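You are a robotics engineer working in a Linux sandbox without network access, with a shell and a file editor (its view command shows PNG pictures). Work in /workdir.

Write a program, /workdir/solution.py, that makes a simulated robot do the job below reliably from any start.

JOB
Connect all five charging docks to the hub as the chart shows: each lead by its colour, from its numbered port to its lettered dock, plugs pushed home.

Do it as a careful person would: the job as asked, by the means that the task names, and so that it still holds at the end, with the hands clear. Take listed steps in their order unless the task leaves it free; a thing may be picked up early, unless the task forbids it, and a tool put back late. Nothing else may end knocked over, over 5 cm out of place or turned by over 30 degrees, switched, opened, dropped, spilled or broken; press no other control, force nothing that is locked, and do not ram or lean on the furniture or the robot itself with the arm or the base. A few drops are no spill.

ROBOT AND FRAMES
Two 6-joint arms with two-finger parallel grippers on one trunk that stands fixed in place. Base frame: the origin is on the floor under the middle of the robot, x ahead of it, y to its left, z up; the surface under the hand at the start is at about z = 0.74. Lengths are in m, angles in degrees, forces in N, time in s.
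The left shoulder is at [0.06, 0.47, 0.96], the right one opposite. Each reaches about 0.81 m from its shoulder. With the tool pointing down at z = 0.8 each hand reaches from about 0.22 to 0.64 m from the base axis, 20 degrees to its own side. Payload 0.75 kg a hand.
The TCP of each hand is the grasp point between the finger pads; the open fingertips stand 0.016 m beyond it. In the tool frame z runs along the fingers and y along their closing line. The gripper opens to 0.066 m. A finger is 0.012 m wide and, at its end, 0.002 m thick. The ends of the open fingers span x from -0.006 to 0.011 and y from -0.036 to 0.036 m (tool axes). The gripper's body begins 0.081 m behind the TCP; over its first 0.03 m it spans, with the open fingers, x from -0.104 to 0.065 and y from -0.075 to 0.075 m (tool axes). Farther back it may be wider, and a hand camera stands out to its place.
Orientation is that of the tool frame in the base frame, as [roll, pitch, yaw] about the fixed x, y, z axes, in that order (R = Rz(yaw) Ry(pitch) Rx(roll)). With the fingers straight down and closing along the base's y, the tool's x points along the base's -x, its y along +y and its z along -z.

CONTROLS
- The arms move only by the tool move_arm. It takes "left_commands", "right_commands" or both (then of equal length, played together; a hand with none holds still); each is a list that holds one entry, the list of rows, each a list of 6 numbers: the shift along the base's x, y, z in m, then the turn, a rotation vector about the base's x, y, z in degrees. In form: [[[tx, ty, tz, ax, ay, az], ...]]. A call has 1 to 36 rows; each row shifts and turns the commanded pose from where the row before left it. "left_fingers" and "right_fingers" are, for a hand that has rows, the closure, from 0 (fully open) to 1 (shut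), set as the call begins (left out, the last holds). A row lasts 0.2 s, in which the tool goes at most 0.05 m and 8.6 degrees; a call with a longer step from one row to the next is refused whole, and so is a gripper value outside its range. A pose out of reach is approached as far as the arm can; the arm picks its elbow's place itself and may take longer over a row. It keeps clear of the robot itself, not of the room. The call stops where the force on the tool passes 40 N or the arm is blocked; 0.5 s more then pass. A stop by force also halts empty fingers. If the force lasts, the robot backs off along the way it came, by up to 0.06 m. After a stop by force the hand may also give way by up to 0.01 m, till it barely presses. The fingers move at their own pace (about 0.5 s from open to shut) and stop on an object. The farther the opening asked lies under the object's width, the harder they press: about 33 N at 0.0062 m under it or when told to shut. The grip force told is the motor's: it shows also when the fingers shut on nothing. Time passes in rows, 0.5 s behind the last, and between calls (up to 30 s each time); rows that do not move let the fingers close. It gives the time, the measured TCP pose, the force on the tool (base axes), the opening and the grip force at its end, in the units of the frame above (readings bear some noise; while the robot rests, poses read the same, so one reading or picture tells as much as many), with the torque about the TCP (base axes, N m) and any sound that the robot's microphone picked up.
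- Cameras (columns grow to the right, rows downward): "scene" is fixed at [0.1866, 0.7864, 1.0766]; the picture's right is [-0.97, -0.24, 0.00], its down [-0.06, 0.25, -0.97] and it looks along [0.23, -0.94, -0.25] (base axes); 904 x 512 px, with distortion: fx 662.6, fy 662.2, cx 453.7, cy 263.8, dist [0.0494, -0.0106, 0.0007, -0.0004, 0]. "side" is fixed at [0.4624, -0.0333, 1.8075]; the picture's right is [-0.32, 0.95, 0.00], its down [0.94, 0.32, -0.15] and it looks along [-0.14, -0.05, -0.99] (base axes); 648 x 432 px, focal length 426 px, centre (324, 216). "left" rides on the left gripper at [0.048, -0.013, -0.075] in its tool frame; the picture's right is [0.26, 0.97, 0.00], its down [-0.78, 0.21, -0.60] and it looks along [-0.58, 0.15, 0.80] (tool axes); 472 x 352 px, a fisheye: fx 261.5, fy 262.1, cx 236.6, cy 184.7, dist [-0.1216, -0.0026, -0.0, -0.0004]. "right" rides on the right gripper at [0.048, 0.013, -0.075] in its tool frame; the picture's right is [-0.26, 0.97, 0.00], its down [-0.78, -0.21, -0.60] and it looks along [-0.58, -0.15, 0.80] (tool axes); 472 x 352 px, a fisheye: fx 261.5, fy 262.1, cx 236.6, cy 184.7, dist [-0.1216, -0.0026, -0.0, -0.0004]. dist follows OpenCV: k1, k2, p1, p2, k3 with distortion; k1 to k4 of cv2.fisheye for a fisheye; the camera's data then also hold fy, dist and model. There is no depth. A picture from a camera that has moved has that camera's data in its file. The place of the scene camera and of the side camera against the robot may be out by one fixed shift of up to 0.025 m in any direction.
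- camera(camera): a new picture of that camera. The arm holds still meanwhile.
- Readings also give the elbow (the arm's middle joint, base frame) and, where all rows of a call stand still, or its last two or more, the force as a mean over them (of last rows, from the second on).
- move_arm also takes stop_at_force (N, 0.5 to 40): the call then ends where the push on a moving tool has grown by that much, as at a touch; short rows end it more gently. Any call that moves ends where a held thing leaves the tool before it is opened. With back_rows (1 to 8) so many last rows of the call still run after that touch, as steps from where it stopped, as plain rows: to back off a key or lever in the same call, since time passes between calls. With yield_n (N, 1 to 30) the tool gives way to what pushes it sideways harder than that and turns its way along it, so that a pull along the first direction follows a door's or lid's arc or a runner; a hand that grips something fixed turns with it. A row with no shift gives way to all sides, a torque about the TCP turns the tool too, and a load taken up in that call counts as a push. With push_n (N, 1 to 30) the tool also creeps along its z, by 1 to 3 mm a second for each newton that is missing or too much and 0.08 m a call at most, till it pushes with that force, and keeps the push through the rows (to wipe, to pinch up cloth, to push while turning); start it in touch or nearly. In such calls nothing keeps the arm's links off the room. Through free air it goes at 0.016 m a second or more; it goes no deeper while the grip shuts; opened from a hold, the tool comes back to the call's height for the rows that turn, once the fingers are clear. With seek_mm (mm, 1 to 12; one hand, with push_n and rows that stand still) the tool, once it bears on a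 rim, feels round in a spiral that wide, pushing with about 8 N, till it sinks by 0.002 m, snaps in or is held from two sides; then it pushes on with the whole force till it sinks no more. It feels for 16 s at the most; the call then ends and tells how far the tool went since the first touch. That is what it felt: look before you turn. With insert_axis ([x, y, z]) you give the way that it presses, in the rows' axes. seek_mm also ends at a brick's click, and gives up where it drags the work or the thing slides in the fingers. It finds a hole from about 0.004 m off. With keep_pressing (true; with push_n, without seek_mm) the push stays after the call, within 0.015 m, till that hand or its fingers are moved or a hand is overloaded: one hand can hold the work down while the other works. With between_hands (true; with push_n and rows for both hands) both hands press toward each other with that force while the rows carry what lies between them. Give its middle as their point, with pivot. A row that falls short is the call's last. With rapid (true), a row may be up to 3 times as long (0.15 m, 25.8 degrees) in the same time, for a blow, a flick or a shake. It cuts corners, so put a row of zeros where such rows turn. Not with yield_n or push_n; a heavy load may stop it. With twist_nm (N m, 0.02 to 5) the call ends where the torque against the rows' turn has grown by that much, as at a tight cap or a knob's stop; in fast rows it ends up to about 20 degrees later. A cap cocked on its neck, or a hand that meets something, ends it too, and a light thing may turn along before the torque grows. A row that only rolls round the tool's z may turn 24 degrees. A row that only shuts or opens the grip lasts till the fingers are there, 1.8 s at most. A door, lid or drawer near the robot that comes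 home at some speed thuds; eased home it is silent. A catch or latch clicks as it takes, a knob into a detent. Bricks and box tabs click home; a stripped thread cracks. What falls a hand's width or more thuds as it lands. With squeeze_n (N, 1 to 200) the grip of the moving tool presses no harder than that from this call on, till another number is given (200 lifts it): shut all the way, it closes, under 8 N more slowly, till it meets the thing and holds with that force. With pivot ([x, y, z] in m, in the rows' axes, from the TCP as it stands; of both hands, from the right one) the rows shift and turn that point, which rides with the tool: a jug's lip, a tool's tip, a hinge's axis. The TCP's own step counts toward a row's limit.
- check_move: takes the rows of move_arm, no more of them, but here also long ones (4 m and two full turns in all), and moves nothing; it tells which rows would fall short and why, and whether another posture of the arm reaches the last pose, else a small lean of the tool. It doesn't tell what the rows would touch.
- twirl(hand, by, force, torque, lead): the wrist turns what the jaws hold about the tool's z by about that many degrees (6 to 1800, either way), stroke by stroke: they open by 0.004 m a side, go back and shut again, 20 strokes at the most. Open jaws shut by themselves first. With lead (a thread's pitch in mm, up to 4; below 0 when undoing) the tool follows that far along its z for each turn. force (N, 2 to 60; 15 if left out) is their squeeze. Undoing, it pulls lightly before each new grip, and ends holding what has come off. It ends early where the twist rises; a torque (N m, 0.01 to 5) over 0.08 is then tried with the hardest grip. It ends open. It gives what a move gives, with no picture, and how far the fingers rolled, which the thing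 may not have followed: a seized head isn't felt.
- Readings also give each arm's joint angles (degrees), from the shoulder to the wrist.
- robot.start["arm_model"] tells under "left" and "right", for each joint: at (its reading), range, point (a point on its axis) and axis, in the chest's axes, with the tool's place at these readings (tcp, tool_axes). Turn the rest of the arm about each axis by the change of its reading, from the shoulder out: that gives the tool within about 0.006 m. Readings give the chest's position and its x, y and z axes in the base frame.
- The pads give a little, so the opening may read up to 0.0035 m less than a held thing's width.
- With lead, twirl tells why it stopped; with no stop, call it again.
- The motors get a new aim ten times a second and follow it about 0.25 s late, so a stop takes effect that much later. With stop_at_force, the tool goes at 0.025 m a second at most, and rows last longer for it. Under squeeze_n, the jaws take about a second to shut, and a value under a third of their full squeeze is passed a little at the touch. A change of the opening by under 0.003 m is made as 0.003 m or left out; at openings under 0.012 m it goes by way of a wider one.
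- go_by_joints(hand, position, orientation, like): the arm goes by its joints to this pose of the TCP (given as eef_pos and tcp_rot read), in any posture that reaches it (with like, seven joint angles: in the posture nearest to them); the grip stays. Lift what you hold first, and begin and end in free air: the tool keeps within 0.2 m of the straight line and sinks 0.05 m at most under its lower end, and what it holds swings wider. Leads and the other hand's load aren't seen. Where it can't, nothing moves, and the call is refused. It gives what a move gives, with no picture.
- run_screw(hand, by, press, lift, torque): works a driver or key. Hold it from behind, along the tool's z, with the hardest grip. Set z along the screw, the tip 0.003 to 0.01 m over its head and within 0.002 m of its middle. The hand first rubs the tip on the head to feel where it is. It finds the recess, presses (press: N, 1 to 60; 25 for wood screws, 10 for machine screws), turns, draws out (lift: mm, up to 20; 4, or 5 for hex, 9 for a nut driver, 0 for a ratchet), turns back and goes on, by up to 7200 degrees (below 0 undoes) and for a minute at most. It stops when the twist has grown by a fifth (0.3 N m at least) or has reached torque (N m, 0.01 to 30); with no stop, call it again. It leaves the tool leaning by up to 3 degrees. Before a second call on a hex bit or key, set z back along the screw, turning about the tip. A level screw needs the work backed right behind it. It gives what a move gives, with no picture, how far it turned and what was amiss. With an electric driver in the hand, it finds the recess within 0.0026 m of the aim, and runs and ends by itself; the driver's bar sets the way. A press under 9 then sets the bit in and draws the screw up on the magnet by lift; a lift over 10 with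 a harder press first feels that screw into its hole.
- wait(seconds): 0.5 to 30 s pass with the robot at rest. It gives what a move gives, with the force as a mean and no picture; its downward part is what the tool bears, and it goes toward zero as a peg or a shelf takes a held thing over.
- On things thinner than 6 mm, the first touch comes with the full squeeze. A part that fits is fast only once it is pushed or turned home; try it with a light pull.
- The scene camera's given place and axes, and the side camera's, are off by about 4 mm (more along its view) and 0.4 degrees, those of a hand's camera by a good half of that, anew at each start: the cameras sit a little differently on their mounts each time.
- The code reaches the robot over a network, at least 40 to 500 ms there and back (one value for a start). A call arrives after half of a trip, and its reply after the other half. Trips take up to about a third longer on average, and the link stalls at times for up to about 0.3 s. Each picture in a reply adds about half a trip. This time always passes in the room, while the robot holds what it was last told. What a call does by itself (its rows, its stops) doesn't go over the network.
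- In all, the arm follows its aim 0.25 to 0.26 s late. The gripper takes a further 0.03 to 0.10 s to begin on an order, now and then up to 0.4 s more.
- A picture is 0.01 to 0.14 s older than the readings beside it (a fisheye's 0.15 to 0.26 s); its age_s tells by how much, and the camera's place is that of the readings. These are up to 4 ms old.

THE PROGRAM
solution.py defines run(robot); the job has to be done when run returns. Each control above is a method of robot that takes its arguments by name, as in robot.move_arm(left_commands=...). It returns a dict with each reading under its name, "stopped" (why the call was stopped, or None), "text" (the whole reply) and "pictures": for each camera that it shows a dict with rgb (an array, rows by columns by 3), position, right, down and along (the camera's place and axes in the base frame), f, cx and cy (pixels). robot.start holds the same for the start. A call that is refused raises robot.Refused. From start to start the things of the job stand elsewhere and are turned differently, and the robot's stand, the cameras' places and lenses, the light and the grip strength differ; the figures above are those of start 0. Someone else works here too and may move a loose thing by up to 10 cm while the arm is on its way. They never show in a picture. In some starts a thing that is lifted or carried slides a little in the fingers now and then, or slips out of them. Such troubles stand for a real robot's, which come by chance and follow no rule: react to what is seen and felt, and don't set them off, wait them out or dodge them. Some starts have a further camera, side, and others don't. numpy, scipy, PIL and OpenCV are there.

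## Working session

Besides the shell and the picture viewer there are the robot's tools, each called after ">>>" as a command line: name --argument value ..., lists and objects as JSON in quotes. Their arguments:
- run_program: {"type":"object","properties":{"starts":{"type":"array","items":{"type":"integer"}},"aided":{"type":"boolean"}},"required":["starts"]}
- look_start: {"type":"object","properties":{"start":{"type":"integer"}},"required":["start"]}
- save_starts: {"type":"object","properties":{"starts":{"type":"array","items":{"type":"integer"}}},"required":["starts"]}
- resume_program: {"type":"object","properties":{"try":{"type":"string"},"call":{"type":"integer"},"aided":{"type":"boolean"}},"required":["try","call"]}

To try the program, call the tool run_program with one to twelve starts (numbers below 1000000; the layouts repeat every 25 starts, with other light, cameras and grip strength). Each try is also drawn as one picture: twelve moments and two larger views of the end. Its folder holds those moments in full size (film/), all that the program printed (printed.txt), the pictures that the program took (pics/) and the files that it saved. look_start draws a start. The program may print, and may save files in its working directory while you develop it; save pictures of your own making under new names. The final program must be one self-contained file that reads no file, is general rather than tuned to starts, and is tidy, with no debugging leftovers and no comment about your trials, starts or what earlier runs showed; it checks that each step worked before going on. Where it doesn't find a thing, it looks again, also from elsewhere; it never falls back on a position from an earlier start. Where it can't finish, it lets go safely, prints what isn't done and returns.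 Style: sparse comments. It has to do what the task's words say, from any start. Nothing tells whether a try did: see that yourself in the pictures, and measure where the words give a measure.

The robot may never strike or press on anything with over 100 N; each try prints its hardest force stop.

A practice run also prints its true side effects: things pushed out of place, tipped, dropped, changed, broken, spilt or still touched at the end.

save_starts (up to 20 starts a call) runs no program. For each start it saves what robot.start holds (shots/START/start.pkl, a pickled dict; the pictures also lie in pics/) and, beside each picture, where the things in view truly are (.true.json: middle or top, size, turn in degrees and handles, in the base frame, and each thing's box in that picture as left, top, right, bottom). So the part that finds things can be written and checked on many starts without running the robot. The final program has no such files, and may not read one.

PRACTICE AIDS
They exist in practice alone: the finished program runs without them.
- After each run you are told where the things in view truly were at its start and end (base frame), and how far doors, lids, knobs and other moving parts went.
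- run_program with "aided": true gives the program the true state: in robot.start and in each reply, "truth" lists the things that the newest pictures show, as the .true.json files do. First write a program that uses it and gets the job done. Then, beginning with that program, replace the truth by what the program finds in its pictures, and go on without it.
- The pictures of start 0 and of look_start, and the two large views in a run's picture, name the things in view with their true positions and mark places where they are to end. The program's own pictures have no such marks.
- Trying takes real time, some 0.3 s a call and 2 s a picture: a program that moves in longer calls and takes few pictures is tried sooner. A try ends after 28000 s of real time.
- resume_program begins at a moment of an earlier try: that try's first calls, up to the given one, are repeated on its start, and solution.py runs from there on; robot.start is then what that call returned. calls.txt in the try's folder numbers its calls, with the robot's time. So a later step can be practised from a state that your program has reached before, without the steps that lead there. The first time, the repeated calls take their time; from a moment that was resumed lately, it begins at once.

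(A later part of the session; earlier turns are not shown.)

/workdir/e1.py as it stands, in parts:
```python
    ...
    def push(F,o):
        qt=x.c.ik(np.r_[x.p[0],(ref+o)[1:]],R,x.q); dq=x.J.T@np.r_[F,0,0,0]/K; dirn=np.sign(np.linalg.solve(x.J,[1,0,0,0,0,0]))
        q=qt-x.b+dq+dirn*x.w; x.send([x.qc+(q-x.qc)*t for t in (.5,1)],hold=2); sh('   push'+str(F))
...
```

View /workdir/v/b.png

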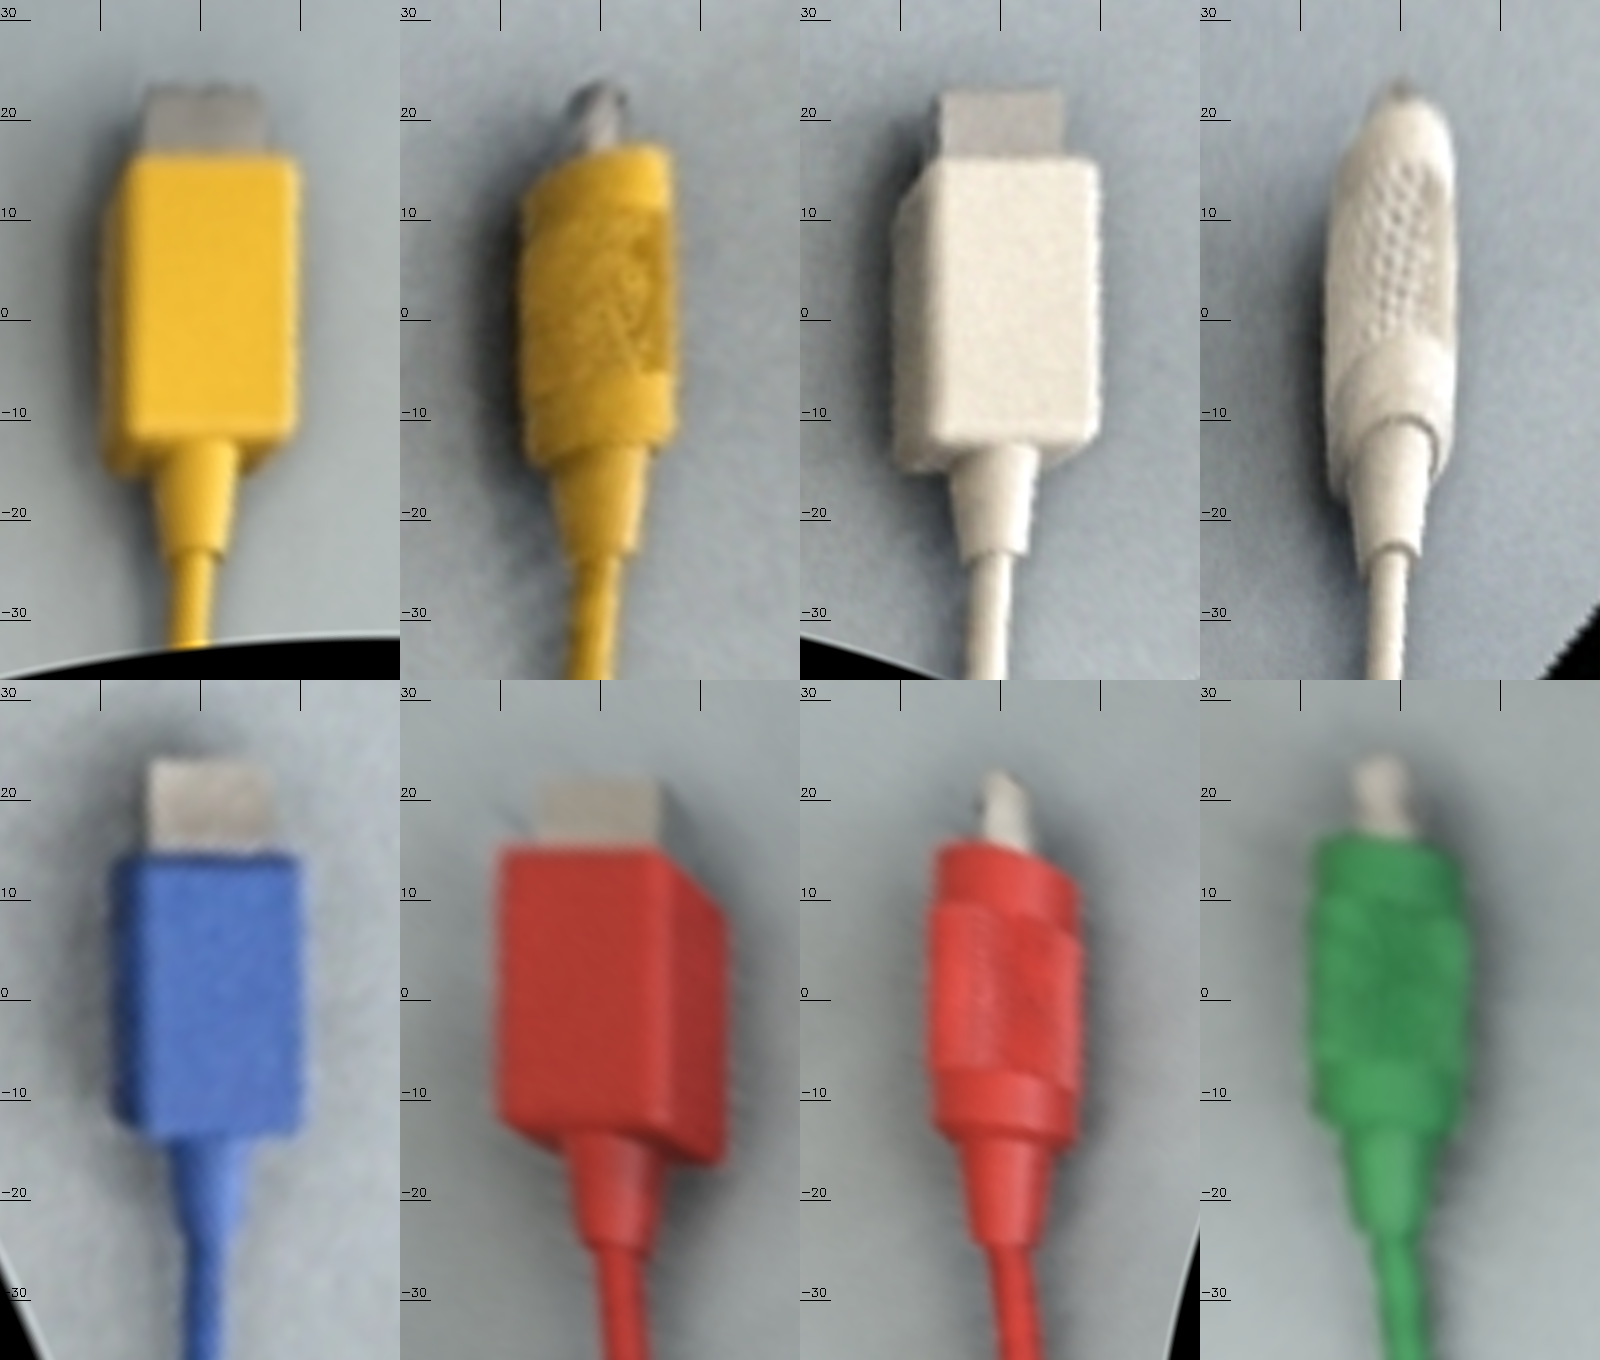

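```bash
mkdir -p /workdir/src; cd /workdir; cat > src/a_base.py <<'E'
"""Connects the five charging docks to the hub as the chart shows, guided by the two hand cameras."""
import cv2
import numpy as np
from scipy.ndimage import gaussian_filter1d
from scipy.optimize import linear_sum_assignment
from scipy.spatial.transform import Rotation

MM = 0.001
DEG = np.pi / 180
TABLE = 0.74
X, Y, Z = np.eye(3)


class Trouble(Exception):
    """A step did not work out."""


# ---------------------------------------------------------------- geometry

def rot(vector):
    return cv2.Rodrigues(np.array(vector, float))[0]


def rotvec(matrix):
    return Rotation.from_matrix(matrix).as_rotvec()


def frame(place=(0, 0, 0), turn=np.eye(3)):
    pose = np.eye(4)
    pose[:3, :3], pose[:3, 3] = turn, place
    return pose


def from_axes(place, axes):
    u, _, vt = np.linalg.svd(np.transpose(axes))
    return frame(place, u @ vt)


def inverse(pose):
    return frame(-pose[:3, 3] @ pose[:3, :3], pose[:3, :3].T)


def transform(pose, points):
    return np.asarray(points) @ pose[:3, :3].T + pose[:3, 3]


def shifted(pose, by):
    return frame(pose[:3, 3] + by, pose[:3, :3])


def twist(start, end):
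    return np.r_[end[:3, 3] - start[:3, 3], rotvec(end[:3, :3] @ start[:3, :3].T)]


def twisted(pose, by):
    return frame(pose[:3, 3] + by[:3], rot(by[3:]) @ pose[:3, :3])


def heading(pose):
    return np.arctan2(pose[1, 0], pose[0, 0])


def tool_pose(place, yaw=0.0, pitch=0.0):
    """Fingers down, leaning ahead by pitch, with the camera behind them."""
    return frame(place, rot(yaw * Z) @ rot(-pitch * Y) @ np.diag([-1.0, 1.0, -1.0]))


def unit(vectors):
    return vectors / (np.linalg.norm(vectors, axis=-1, keepdims=True) + 1e-12)


def ramp(value, low, high):
    return np.clip((value - low) / (high - low), 0, 1)


class Chain:
    """Kinematics of one arm."""
    JOINTS = [0, 1, 3, 4, 5, 6]
    REACH = 0.588

    def __init__(self, start, side):
        model = start["arm_model"][side]
        chest = from_axes(start["chest position"], start["chest axes"])
        self.zero = np.radians(model["at"])[self.JOINTS]
        self.limits = np.radians(model["range"])[self.JOINTS]
        self.points = transform(chest, np.array(model["point"])[self.JOINTS])
        self.axes = unit(np.array(model["axis"])[self.JOINTS]) @ chest[:3, :3].T
        self.tool = chest @ from_axes(model["tcp"], model["tool_axes"])
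        self.wrist = transform(inverse(self.tool), self.points[4])

    def forward(self, q):
        """The tool's pose and its Jacobian."""
        turn, shift, axes, points = np.eye(3), np.zeros(3), [], []
        for axis, point, angle in zip(self.axes, self.points, q - self.zero):
            axes.append(turn @ axis)
            points.append(turn @ point + shift)
            turn = turn @ rot(axis * angle)
            shift = points[-1] - turn @ point
        pose = frame(shift, turn) @ self.tool
        return pose, np.vstack([np.cross(axes, pose[:3, 3] - points).T, np.transpose(axes)])

    def solve(self, pose, q):
        q = np.array(q)
        for _ in range(40):
            now, jacobian = self.forward(q)
            error = twist(now, pose)
            if np.abs(error).max() < 1e-6:
                break
            step = np.linalg.solve(jacobian.T @ jacobian + 1e-6 * np.eye(6), jacobian.T @ error)
            q += step * min(1, 0.5 / np.abs(step).max())
        if q[4] < 0:
            q[3:] = q[3] + np.pi, -q[4], q[5] + np.pi
        return (q + np.pi) % (2 * np.pi) - np.pi

    def stretch(self, pose):
        return np.linalg.norm(transform(pose, self.wrist) - self.points[1])

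    def leeway(self, pose, q):
        """How far the posture is from full stretch, joint limits and a straight wrist; below 0 is unusable."""
        stretch = (self.REACH - self.stretch(pose)) / 0.03
        if stretch < 0:
            return stretch
        q = self.solve(pose, q)
        if np.abs(twist(self.forward(q)[0], pose)).max() > 1e-4:
            return -1.0
        limit = np.minimum(q - self.limits[:, 0], self.limits[:, 1] - q).min()
        return min(stretch, (limit - 6 * DEG) / (15 * DEG), (q[4] - 12 * DEG) / (15 * DEG))
E
cat > src/b_arm.py <<'E'


# ---------------------------------------------------------------- arm

class Arm:
    """Drives one soft arm to poses as its motors read them, making up for friction and sag."""
    PLAY = np.radians([0.28, 0.68, 0.42, 0.14, 0.07, 0.26])
    STIFFNESS = np.array([1.25, 3.5, 3.5, 1.2, 4.0, 1.0]) / DEG
    SCATTER = np.radians([0.1, 0.17, 0.22, 0.3, 0.25, 0.35])
    OPEN = 0.066

    def __init__(self, robot, side):
        self.robot, self.side = robot, side
        self.sign = 1 if side == "left" else -1
        self.chain = Chain(robot.start, side)
        self.sense(robot.start)
        self.aim = self.q.copy()
        self.droop = np.r_[0, 0, 8 * MM, np.radians([0, -0.5, 0, -0.95, -0.3, 0])]
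        self.droop_cov = np.diag(np.r_[np.full(3, 3 * MM), np.radians([1, 1, 0.5, 0.3, 0.3, 0.2])] ** 2)
        self.rest = self.chain.solve(tool_pose((0.35, 0.25 * self.sign, 0.95), 0, 15 * DEG), self.q)

    def sense(self, reply):
        def reading(name):
            return reply[f"{self.side}_{name}"]
        turn = Rotation.from_euler("xyz", reading("tcp_rot"), degrees=True).as_matrix()
        self.pose = frame(reading("eef_pos"), turn)
        self.q = self.chain.solve(self.pose, np.radians(reading("joint angles"))[Chain.JOINTS])
        self.width, self.force = reading("width"), np.array(reading("wrist_force"))
        self.stopped = reply.get("stopped")
        self.snapped = any("heard" in line and "snap" in line for line in reply.get("text", "").splitlines())

    def droop_terms(self, q):
        """Joint offsets from the aim, per unit of a fixed pose offset and of gravity's sag."""
        pose, jacobian = self.chain.forward(q)
        terms = np.zeros((6, 9))
        terms[:, :6] = np.linalg.solve(jacobian.T @ jacobian + 1e-5 * np.eye(6), jacobian.T)
        terms[:, 3:6] = terms[:, 3:6] @ pose[:3, :3]
        terms[[1, 2, 4], [6, 7, 8]] = jacobian[2, [1, 2, 4]] / [0.4, 0.4, 0.1]
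        return terms

    def aim_for(self, q, way, push=np.zeros(3)):
        """The aim that leaves the joints at q when they come along way, pressing with the force push."""
        load = self.chain.forward(q)[1][:3].T @ push / self.STIFFNESS
        return q - self.droop_terms(q) @ self.droop + np.clip(way / (0.1 * DEG), -1, 1) * self.PLAY + load

    def send(self, aims, opening=None, still=0, **options):
        rows, last = [], self.chain.forward(self.aim)[0]
        for aim in aims:
            pose = self.chain.forward(aim)[0]
            step = twist(last, pose)
            count = int(max(np.linalg.norm(step[:3]) / 0.048, np.linalg.norm(step[3:]) / (8.3 * DEG))) + 1
            rows += [np.r_[step[:3], step[3:] / DEG] / count] * count
            last = pose
        rows = np.array(rows + [np.zeros(6)] * still)
        if opening is not None:
            options[f"{self.side}_fingers"] = float(1 - opening / self.OPEN)
        for part in np.array_split(rows, -(-len(rows) // 36)):
            reply = self.robot.move_arm(**{f"{self.side}_commands": [part.tolist()]}, **options)
            self.sense(reply)
            if self.stopped or "commanded pose is now" in reply["text"]:
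                self.stopped = self.stopped or "out of reach"
                self.aim = self.q.copy()
                self.droop[:6] = 0
                self.droop_cov[:6, :6] += np.diag(np.r_[np.full(3, 2 * MM), np.full(3, 0.5 * DEG)] ** 2)
                return
        if aims:
            self.aim = aims[-1]

    def learn(self, way):
        moved = np.abs(way) > 0.1 * DEG
        terms = self.droop_terms(self.q)[moved]
        error = (self.q - self.aim + np.sign(way) * self.PLAY)[moved] - terms @ self.droop
        self.droop_cov += np.diag(np.r_[np.full(3, 0.25 * MM), np.full(3, 0.05 * DEG), np.zeros(3)] ** 2)
        spread = terms @ self.droop_cov @ terms.T + np.diag(self.SCATTER[moved] ** 2)
        if error @ np.linalg.solve(spread, error) < 60:
            gain = self.droop_cov @ terms.T @ np.linalg.inv(spread)
            self.droop = self.droop + gain @ error
            self.droop_cov = self.droop_cov - gain @ terms @ self.droop_cov

    def move(self, *poses, step=0.035, opening=None, still=0, free=True):
        """Goes through the poses in straight lines, slowing toward the last."""
        path, last = [self.q], self.pose
        for pose in poses:
            if self.chain.stretch(pose) > Chain.REACH + 0.008:
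                raise Trouble("a pose is out of reach")
            change = twist(last, pose)
            rows = max(np.linalg.norm(change[:3]) / step, np.linalg.norm(change[3:]) / (6.5 * DEG))
            easing = pose is poses[-1] and rows > 1.5
            count = int(rows * (1.5 if easing else 1)) + 1
            for t in np.arange(1, count + 1) / count:
                path.append(self.chain.solve(twisted(last, change * (t * t * (3 - 2 * t) if easing else t)), path[-1]))
            last = pose
        aims, way = [], np.zeros(6)
        for before, q in zip(path, path[1:]):
            way = q - before + np.clip(way, -0.1 * DEG, 0.1 * DEG) * (np.abs(q - before) < 0.1 * DEG)
            aims.append(self.aim_for(q, way))
        self.send(aims, opening, still)
        if self.stopped:
            raise Trouble(f"the {self.side} arm was stopped: {self.stopped}")
        if free:
            self.learn(way if len(aims) > 1 else self.q - path[0])

    def press(self, pose, push):
        """Holds the pose and presses with the force push."""
        q = self.chain.solve(pose, self.q)
        way = np.linalg.lstsq(self.chain.forward(q)[1], np.r_[unit(push) * 2 * MM, 0, 0, 0], rcond=1e-3)[0]
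        aim = self.aim_for(q, way, push)
        self.send([(self.aim + aim) / 2, aim], still=1)

    def grip(self, opening):
        self.send([], opening, still=1)

    def leeway(self, *poses):
        return min(self.chain.leeway(pose, self.rest) for pose in poses)
E
cat > t1.py <<'E'
import pickle
exec(open('src/a_base.py').read()); exec(open('src/b_arm.py').read())
np.set_printoptions(precision=2,suppress=True,linewidth=200)
class Rb: pass
for i in range(25):
    r=Rb(); r.start=pickle.load(open(f'shots/{i}/start.pkl','rb'))
    if i==0: print(r.start.keys(), r.start['arm_model']['left']['range'])
    A=[Arm(r,s) for s in ('left','right')]
    if i<25: print(i,[ (a.pose[:3,3].round(2).tolist(),round(heading(a.pose)/DEG)) for a in A])
a=A[1]; print(a.chain.wrist,a.chain.points[1],np.degrees(a.rest))
for p,yaw,th in [((0.33,-0.06,0.93),0,35),((0.33,-0.22,0.93),0,25),((0.34,-0.38,0.93),0,20),((0.38,-0.1,0.95),0,70),((0.33,-0.38,0.98),0,5),((0.36,-0.2,0.95),0,0)]:
    P=tool_pose(p,yaw*DEG,th*DEG); print(p,th,a.leeway(P),np.degrees(a.chain.solve(P,a.rest)))
E
python3 t1.py
```

```text
dict_keys(['stopped', 'text', 'time', 'left_eef_pos', 'left_tcp_rot', 'left_wrist_force', 'left_torque', 'left_width', 'left_finger_force', 'left_joint angles', 'left_elbow', 'right_eef_pos', 'right_tcp_rot', 'right_wrist_force', 'right_torque', 'right_width', 'right_finger_force', 'right_joint angles', 'right_elbow', 'chest position', 'chest axes', 'pictures', 'arm_model']) [[-175.0, 175.0], [-104.0, 70.0], [0.0, 0.0], [2.0, 178.0], [-175.0, 175.0], [-105.0, 126.0], [-175.0, 175.0]]
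0 [([0.29, 0.04, 1.04], 180), ([0.33, -0.26, 1.06], -180)]
1 [([0.35, 0.04, 0.97], 180), ([0.4, -0.25, 0.99], -180)]
2 [([0.27, 0.09, 1.06], 180), ([0.31, -0.18, 1.07], -180)]
3 [([0.28, 0.08, 1.05], 180), ([0.31, -0.17, 1.06], -180)]
4 [([0.34, 0.08, 1.01], 180), ([0.41, -0.26, 1.01], -180)]
5 [([0.34, 0.1, 1.04], 180), ([0.41, -0.26, 1.02], -180)]
6 [([0.34, 0.09, 0.97], 180), ([0.31, -0.16, 1.03], -180)]
7 [([0.28, 0.08, 1.05], 180), ([0.36, -0.22, 1.02], -180)]
8 [([0.33, 0.13, 1.01], 180), ([0.26, -0.13, 1.08], -180)]
9 [([0.35, 0.01, 0.97], 180), ([0.36, -0.32, 1.06], 180)]
10 [([0.33, 0.13, 1.03], 180), ([0.39, -0.14, 0.97], -180)]
11 [([0.33, 0.13, 1.01], 180), ([0.32, -0.15, 1.04], -180)]
12 [([0.31, 0.17, 1.08], 180), ([0.34, -0.1, 0.97], -180)]
13 [([0.34, 0.1, 1.05], 180), ([0.32, -0.15, 1.06], -180)]
14 [([0.34, 0.08, 0.97], 180), ([0.29, -0.2, 1.09], -180)]
15 [([0.27, 0.09, 1.06], 180), ([0.37, -0.2, 1.0], -180)]
16 [([0.35, 0.07, 0.97], 180), ([0.34, -0.25, 1.03], -180)]
17 [([0.35, 0.07, 0.97], 180), ([0.4, -0.26, 1.03], -180)]
18 [([0.4, 0.25, 1.02], 180), ([0.34, -0.11, 1.02], -180)]
19 [([0.33, 0.12, 1.03], 180), ([0.31, -0.16, 1.09], -180)]
20 [([0.33, 0.12, 1.02], 180), ([0.27, -0.1, 1.06], -180)]
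21 [([0.33, 0.12, 1.03], 180), ([0.36, -0.22, 1.04], -180)]
22 [([0.34, 0.08, 0.97], 180), ([0.35, -0.23, 1.06], -180)]
23 [([0.35, 0.06, 0.97], 180), ([0.39, -0.3, 1.04], -180)]
24 [([0.35, 0.07, 0.97], 180), ([0.31, -0.18, 1.06], -180)]
[-0.   0.  -0.2] [ 0.06 -0.47  0.96] [ 42.74  -2.   115.35 -12.16  56.16  48.54]
(0.33, -0.06, 0.93) 35 2.8345828810324094 [ 69.25  21.48  92.86 -38.93  58.48  88.02]
(0.33, -0.22, 0.93) 25 2.386062258159647 [ 53.43  -1.47 121.53 -27.21  47.79  69.7 ]
(0.34, -0.38, 0.93) 20 2.058711414397793 [ 23.08 -17.18 136.4  -11.33  42.88  30.12]
(0.38, -0.1, 0.95) 70 2.804875813336093 [ 70.33  21.93 109.26 -86.78  62.36 126.82]
(0.33, -0.38, 0.98) 5 3.3660980759543078 [ 19.66 -14.8  121.51  -1.78  68.64  20.18]
(0.36, -0.2, 0.95) 0 3.1915874805624216 [42.01 11.53 96.38  0.03 72.13 41.94]
```

```bash
cd /workdir; cat > e3.py <<'E'

import pickle
def run(robot):
    A={s:Arm(robot,s) for s in ('left','right')}; log=[]
    def look(a,p,yaw,th,opening=None):
        P=tool_pose((p[0],p[1]*a.sign,p[2]),yaw*DEG*a.sign,th*DEG)
        a.move(P,still=1,opening=opening); e=twist(P,a.pose)
        r=robot.camera(camera=a.side); log.append(dict(side=a.side,pic=r['pictures'][a.side],truth=r.get('truth'),pose=a.pose,q=a.q,width=a.width,err=e))
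    for a in A.values(): look(a,(0.33,0.38,0.98),0,5)
    for a in A.values():
        look(a,(0.33,0.06,0.93),0,35); look(a,(0.38,0.1 if a.sign>0 else 0.0,0.95),0,70); look(a,(0.33,0.22,0.93),0,25); look(a,(0.34,0.38,0.93),0,20)
        look(a,(0.40,0.30,0.81),-25,22); look(a,(0.47,0.265 if a.sign<0 else 0.25,0.80),0,20,0.011); look(a,(0.47,0.04,0.80),0,28,0.016); look(a,(0.40,0.10,0.81),25,25,0.066)
        a.move(tool_pose((0.33,0.38*a.sign,0.98),0,5*DEG))
    print(np.abs([l['err'][:3] for l in log]).max(1).round(4))
    pickle.dump(dict(log=log,start=robot.start),open('log.pkl','wb'))
E
cat src/a_base.py src/b_arm.py e3.py > solution.py
```

```text
(no output)
```

>>> run_program --starts '[3,9,12,17,20,7]' --aided true

```text
start 3: the program ran to its end; ended at 72 s after 38 calls; force stops 0; side effects: none; picture: runs/011_start3/film.png
truly, at the start (base frame, m): red lead middle [0.259, 0.095, 0.743]; red flat plug middle [0.384, 0.104, 0.745], turned -106.0 degrees; red round plug middle [0.357, 0.019, 0.746], turned -108.0 degrees; blue lead middle [0.346, -0.32, 0.744]; blue flat plug middle [0.472, -0.34, 0.745], turned -120.0 degrees; blue round plug middle [0.424, -0.414, 0.746], turned -122.0 degrees; yellow lead middle [0.357, 0.081, 0.742]; yellow flat plug middle [0.475, 0.104, 0.745], turned -104.0 degrees; yellow round plug middle [0.468, 0.014, 0.746], turned -100.0 degrees; green lead middle [0.36, 0.344, 0.742]; green flat plug middle [0.482, 0.375, 0.745], turned -97.0 degrees; green round plug middle [0.471, 0.286, 0.746], turned -97.0 degrees; white lead middle [0.34, -0.256, 0.742]; white flat plug middle [0.437, -0.175, 0.745], turned -72.0 degrees; white round plug middle [0.465, -0.261, 0.746], turned -73.0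 degrees; docked battery middle [0.572, -0.175, 0.805], turned -90.0 degrees
truly, at the end (base frame, m): red lead middle [0.259, 0.095, 0.743]; red flat plug middle [0.384, 0.104, 0.745], turned -106.0 degrees; red round plug middle [0.357, 0.019, 0.746], turned -108.0 degrees; blue lead middle [0.346, -0.32, 0.744]; blue flat plug middle [0.472, -0.34, 0.745], turned -120.0 degrees; blue round plug middle [0.424, -0.414, 0.746], turned -122.0 degrees; yellow lead middle [0.357, 0.081, 0.742]; yellow flat plug middle [0.475, 0.104, 0.745], turned -104.0 degrees; yellow round plug middle [0.468, 0.014, 0.746], turned -100.0 degrees; green lead middle [0.36, 0.344, 0.742]; green flat plug middle [0.482, 0.375, 0.745], turned -97.0 degrees; green round plug middle [0.471, 0.286, 0.746], turned -97.0 degrees; white lead middle [0.34, -0.256, 0.742]; white flat plug middle [0.437, -0.175, 0.745], turned -72.0 degrees; white round plug middle [0.465, -0.261, 0.746], turned -73.0 degrees; docked battery middle [0.572, -0.355, 0.805], turned -90.0 degrees
[0.0037 0.0022 0.0029 0.0021 0.0015 0.0012 0.0025 0.0012 0.0019 0.0015
 0.0042 0.0034 0.0032 0.0016 0.0021 0.0031 0.0017 0.0033]

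start 9: the program ran to its end; ended at 55 s after 38 calls; force stops 0; side effects: none; picture: runs/011_start9/film.png
truly, at the start (base frame, m): red lead middle [0.34, -0.075, 0.742]; red flat plug middle [0.464, -0.064, 0.745], turned -106.0 degrees; red round plug middle [0.44, -0.15, 0.746], turned -108.0 degrees; blue lead middle [0.322, -0.508, 0.742]; blue flat plug middle [0.396, -0.407, 0.745], turned -57.0 degrees; blue round plug middle [0.445, -0.482, 0.746], turned -57.0 degrees; yellow lead middle [0.338, -0.136, 0.743]; yellow flat plug middle [0.458, -0.106, 0.745], turned -96.0 degrees; yellow round plug middle [0.449, -0.195, 0.746], turned -96.0 degrees; green lead middle [0.343, 0.053, 0.742]; green flat plug middle [0.422, 0.151, 0.745], turned -60.0 degrees; green round plug middle [0.467, 0.073, 0.746], turned -60.0 degrees; white lead middle [0.312, -0.276, 0.742]; white flat plug middle [0.432, -0.241, 0.745], turned -95.0 degrees; white round plug middle [0.424, -0.331, 0.746], turned -95.0 degrees; docked battery middle [0.572, 0.06, 0.805], turned -90.0 degrees
truly, at the end (base frame, m): red lead middle [0.34, -0.075, 0.742]; red flat plug middle [0.464, -0.064, 0.745], turned -106.0 degrees; red round plug middle [0.44, -0.15, 0.746], turned -108.0 degrees; blue lead middle [0.322, -0.508, 0.742]; blue flat plug middle [0.396, -0.407, 0.745], turned -57.0 degrees; blue round plug middle [0.445, -0.482, 0.746], turned -57.0 degrees; yellow lead middle [0.338, -0.136, 0.743]; yellow flat plug middle [0.458, -0.106, 0.745], turned -96.0 degrees; yellow round plug middle [0.449, -0.195, 0.746], turned -96.0 degrees; green lead middle [0.343, 0.053, 0.742]; green flat plug middle [0.422, 0.151, 0.745], turned -60.0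 degrees; green round plug middle [0.467, 0.073, 0.746], turned -60.0 degrees; white lead middle [0.312, -0.276, 0.742]; white flat plug middle [0.432, -0.241, 0.745], turned -95.0 degrees; white round plug middle [0.424, -0.331, 0.746], turned -95.0 degrees; docked battery middle [0.572, -0.365, 0.805], turned -90.0 degrees
[0.0046 0.0021 0.0024 0.0024 0.0024 0.0022 0.0014 0.0039 0.0025 0.0027
 0.0026 0.0015 0.0024 0.0013 0.002  0.0014 0.0006 0.0018]

start 12: the program ran to its end; ended at 65 s after 38 calls; force stops 0; side effects: none; picture: runs/011_start12/film.png
truly, at the start (base frame, m): red lead middle [0.257, 0.182, 0.743]; red flat plug middle [0.372, 0.227, 0.745], turned -92.0 degrees; red round plug middle [0.374, 0.121, 0.746], turned -98.0 degrees; blue lead middle [0.29, -0.289, 0.742]; blue flat plug middle [0.409, -0.249, 0.745], turned -92.0 degrees; blue round plug middle [0.405, -0.339, 0.746], turned -92.0 degrees; yellow lead middle [0.348, 0.11, 0.742]; yellow flat plug middle [0.435, 0.198, 0.745], turned -70.0 degrees; yellow round plug middle [0.474, 0.117, 0.746], turned -67.0 degrees; green lead middle [0.327, 0.439, 0.742]; green flat plug middle [0.452, 0.443, 0.745], turned -109.0 degrees; green round plug middle [0.423, 0.358, 0.746], turned -109.0 degrees; white lead middle [0.338, -0.047, 0.742]; white flat plug middle [0.463, -0.039, 0.745], turned -107.0 degrees; white round plug middle [0.437, -0.125, 0.746], turned -107.0 degrees; docked battery middle [0.572, -0.075, 0.805], turned -90.0 degrees
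truly, at the end (base frame, m): red lead middle [0.257, 0.182, 0.743]; red flat plug middle [0.372, 0.227, 0.745], turned -92.0 degrees; red round plug middle [0.374, 0.121, 0.746], turned -98.0 degrees; blue lead middle [0.29, -0.289, 0.742]; blue flat plug middle [0.409, -0.249, 0.745], turned -92.0 degrees; blue round plug middle [0.405, -0.339, 0.746], turned -92.0 degrees; yellow lead middle [0.348, 0.11, 0.742]; yellow flat plug middle [0.435, 0.198, 0.745], turned -70.0 degrees; yellow round plug middle [0.474, 0.117, 0.746], turned -67.0 degrees; green lead middle [0.327, 0.439, 0.742]; green flat plug middle [0.452, 0.443, 0.745], turned -109.0 degrees; green round plug middle [0.423, 0.358, 0.746], turned -109.0 degrees; white lead middle [0.338, -0.047, 0.742]; white flat plug middle [0.463, -0.039, 0.745], turned -107.0 degrees; white round plug middle [0.437, -0.125, 0.746], turned -107.0 degrees; docked battery middle [0.572, 0.35, 0.805], turned -90.0 degrees
[0.0013 0.0025 0.0029 0.0008 0.0017 0.0014 0.0024 0.001  0.0003 0.0023
 0.0024 0.0017 0.0012 0.0024 0.0026 0.0016 0.0018 0.0016]

start 17: the program ran to its end; ended at 59 s after 38 calls; force stops 0; side effects: none; picture: runs/011_start17/film.png
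truly, at the start (base frame, m): red lead middle [0.316, 0.138, 0.742]; red flat plug middle [0.44, 0.157, 0.745], turned -102.0 degrees; red round plug middle [0.421, 0.069, 0.746], turned -105.0 degrees; blue lead middle [0.261, -0.36, 0.742]; blue flat plug middle [0.385, -0.344, 0.745], turned -104.0 degrees; blue round plug middle [0.364, -0.432, 0.746], turned -104.0 degrees; yellow lead middle [0.358, 0.111, 0.743]; yellow flat plug middle [0.489, 0.111, 0.745], turned -105.0 degrees; yellow round plug middle [0.446, 0.029, 0.746], turned -110.0 degrees; green lead middle [0.291, 0.279, 0.742]; green flat plug middle [0.402, 0.338, 0.745], turned -83.0 degrees; green round plug middle [0.413, 0.249, 0.746], turned -83.0 degrees; white lead middle [0.338, -0.176, 0.742]; white flat plug middle [0.452, -0.124, 0.745], turned -87.0 degrees; white round plug middle [0.458, -0.214, 0.746], turned -87.0 degrees; docked battery middle [0.572, -0.265, 0.805], turned -90.0 degrees
truly, at the end (base frame, m): red lead middle [0.316, 0.138, 0.742]; red flat plug middle [0.44, 0.157, 0.745], turned -102.0 degrees; red round plug middle [0.421, 0.069, 0.746], turned -105.0 degrees; blue lead middle [0.261, -0.36, 0.742]; blue flat plug middle [0.385, -0.344, 0.745], turned -104.0 degrees; blue round plug middle [0.364, -0.432, 0.746], turned -104.0 degrees; yellow lead middle [0.358, 0.111, 0.743]; yellow flat plug middle [0.489, 0.111, 0.745], turned -105.0 degrees; yellow round plug middle [0.446, 0.029, 0.746], turned -110.0 degrees; green lead middle [0.291, 0.279, 0.742]; green flat plug middle [0.402, 0.338, 0.745], turned -83.0 degrees; green round plug middle [0.413, 0.249, 0.746], turned -83.0 degrees; white lead middle [0.338, -0.176, 0.742]; white flat plug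 middle [0.452, -0.124, 0.745], turned -87.0 degrees; white round plug middle [0.458, -0.214, 0.746], turned -87.0 degrees; docked battery middle [0.572, -0.355, 0.805], turned -90.0 degrees
[0.0025 0.0023 0.0025 0.0007 0.0012 0.0034 0.0011 0.0008 0.001  0.0032
 0.0041 0.0024 0.0009 0.0026 0.003  0.0013 0.0009 0.0016]

start 20: the program ran to its end; ended at 61 s after 38 calls; force stops 0; side effects: none; picture: runs/011_start20/film.png
truly, at the start (base frame, m): red lead middle [0.271, 0.131, 0.742]; red flat plug middle [0.377, 0.197, 0.745], turned -79.0 degrees; red round plug middle [0.394, 0.109, 0.746], turned -79.0 degrees; blue lead middle [0.269, -0.338, 0.742]; blue flat plug middle [0.341, -0.236, 0.745], turned -57.0 degrees; blue round plug middle [0.391, -0.311, 0.746], turned -57.0 degrees; yellow lead middle [0.331, -0.065, 0.742]; yellow flat plug middle [0.431, 0.01, 0.745], turned -74.0 degrees; yellow round plug middle [0.456, -0.077, 0.746], turned -74.0 degrees; green lead middle [0.291, 0.36, 0.742]; green flat plug middle [0.415, 0.379, 0.745], turned -102.0 degrees; green round plug middle [0.396, 0.291, 0.746], turned -102.0 degrees; white lead middle [0.363, -0.178, 0.742]; white flat plug middle [0.486, -0.179, 0.745], turned -108.0 degrees; white round plug middle [0.458, -0.265, 0.746], turned -108.0 degrees; docked battery middle [0.572, 0.21, 0.805], turned -90.0 degrees
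truly, at the end (base frame, m): red lead middle [0.271, 0.131, 0.742]; red flat plug middle [0.377, 0.197, 0.745], turned -79.0 degrees; red round plug middle [0.394, 0.109, 0.746], turned -79.0 degrees; blue lead middle [0.269, -0.338, 0.742]; blue flat plug middle [0.341, -0.236, 0.745], turned -57.0 degrees; blue round plug middle [0.391, -0.311, 0.746], turned -57.0 degrees; yellow lead middle [0.331, -0.065, 0.742]; yellow flat plug middle [0.431, 0.01, 0.745], turned -74.0 degrees; yellow round plug middle [0.456, -0.077, 0.746], turned -74.0 degrees; green lead middle [0.291, 0.36, 0.742]; green flat plug middle [0.415, 0.379, 0.745], turned -102.0 degrees; green round plug middle [0.396, 0.291, 0.746], turned -102.0 degrees; white lead middle [0.363, -0.178, 0.742]; white flat plug middle [0.486, -0.179, 0.745], turned -108.0 degrees; white round plug middle [0.458, -0.265, 0.746], turned -108.0 degrees; docked battery middle [0.572, 0.3, 0.805], turned -90.0 degrees
[0.0017 0.0023 0.0027 0.0015 0.0022 0.0006 0.0012 0.0006 0.0011 0.0018
 0.0032 0.003  0.002  0.0021 0.0018 0.0012 0.0008 0.0032]

start 7: the program ran to its end; ended at 58 s after 38 calls; force stops 0; side effects: none; picture: runs/011_start7/film.png
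truly, at the start (base frame, m): red lead middle [0.334, 0.077, 0.743]; red flat plug middle [0.444, 0.137, 0.745], turned -83.0 degrees; red round plug middle [0.455, 0.048, 0.746], turned -85.0 degrees; blue lead middle [0.313, -0.343, 0.742]; blue flat plug middle [0.438, -0.339, 0.745], turned -109.0 degrees; blue round plug middle [0.408, -0.424, 0.746], turned -109.0 degrees; yellow lead middle [0.321, 0.04, 0.742]; yellow flat plug middle [0.434, 0.094, 0.745], turned -84.0 degrees; yellow round plug middle [0.442, 0.004, 0.746], turned -85.0 degrees; green lead middle [0.282, 0.227, 0.742]; green flat plug middle [0.402, 0.262, 0.745], turned -94.0 degrees; green round plug middle [0.395, 0.173, 0.746], turned -94.0 degrees; white lead middle [0.325, -0.124, 0.742]; white flat plug middle [0.437, -0.068, 0.745], turned -84.0 degrees; white round plug middle [0.446, -0.158, 0.746], turned -84.0 degrees; docked battery middle [0.572, -0.175, 0.805], turned -90.0 degrees
truly, at the end (base frame, m): red lead middle [0.334, 0.077, 0.743]; red flat plug middle [0.444, 0.137, 0.745], turned -83.0 degrees; red round plug middle [0.455, 0.048, 0.746], turned -85.0 degrees; blue lead middle [0.313, -0.343, 0.742]; blue flat plug middle [0.438, -0.339, 0.745], turned -109.0 degrees; blue round plug middle [0.408, -0.424, 0.746], turned -109.0 degrees; yellow lead middle [0.321, 0.04, 0.742]; yellow flat plug middle [0.434, 0.094, 0.745], turned -84.0 degrees; yellow round plug middle [0.442, 0.004, 0.746], turned -85.0 degrees; green lead middle [0.282, 0.227, 0.742]; green flat plug middle [0.402, 0.262, 0.745], turned -94.0 degrees; green round plug middle [0.395, 0.173, 0.746], turned -94.0 degrees; white lead middle [0.325, -0.124, 0.742]; white flat plug middle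 [0.437, -0.068, 0.745], turned -84.0 degrees; white round plug middle [0.446, -0.158, 0.746], turned -84.0 degrees; docked battery middle [0.572, -0.355, 0.805], turned -90.0 degrees
[0.0017 0.0008 0.0033 0.0027 0.0012 0.0024 0.0029 0.0016 0.0009 0.0025
 0.0046 0.001  0.0008 0.0024 0.0019 0.0016 0.0011 0.0024]
```

```bash
cd /workdir; cat > m1.py <<'E'
import pickle,cv2,numpy as np,sys
rows=[]
for s,ix in ((3,(2,3,4,5)),(9,(10,11,12,13)),(12,(2,3,10,11)),(17,(6,7,8,15))):
    L=pickle.load(open(f'runs/011_start{s}/log.pkl','rb'))['log']
    rows.append(np.hstack([L[i]['pic']['rgb'][::-1,::-1,::-1] for i in ix]))
cv2.imwrite('v/b.png',np.vstack(rows))
E
python3 m1.py
```

```text
(no output)
```

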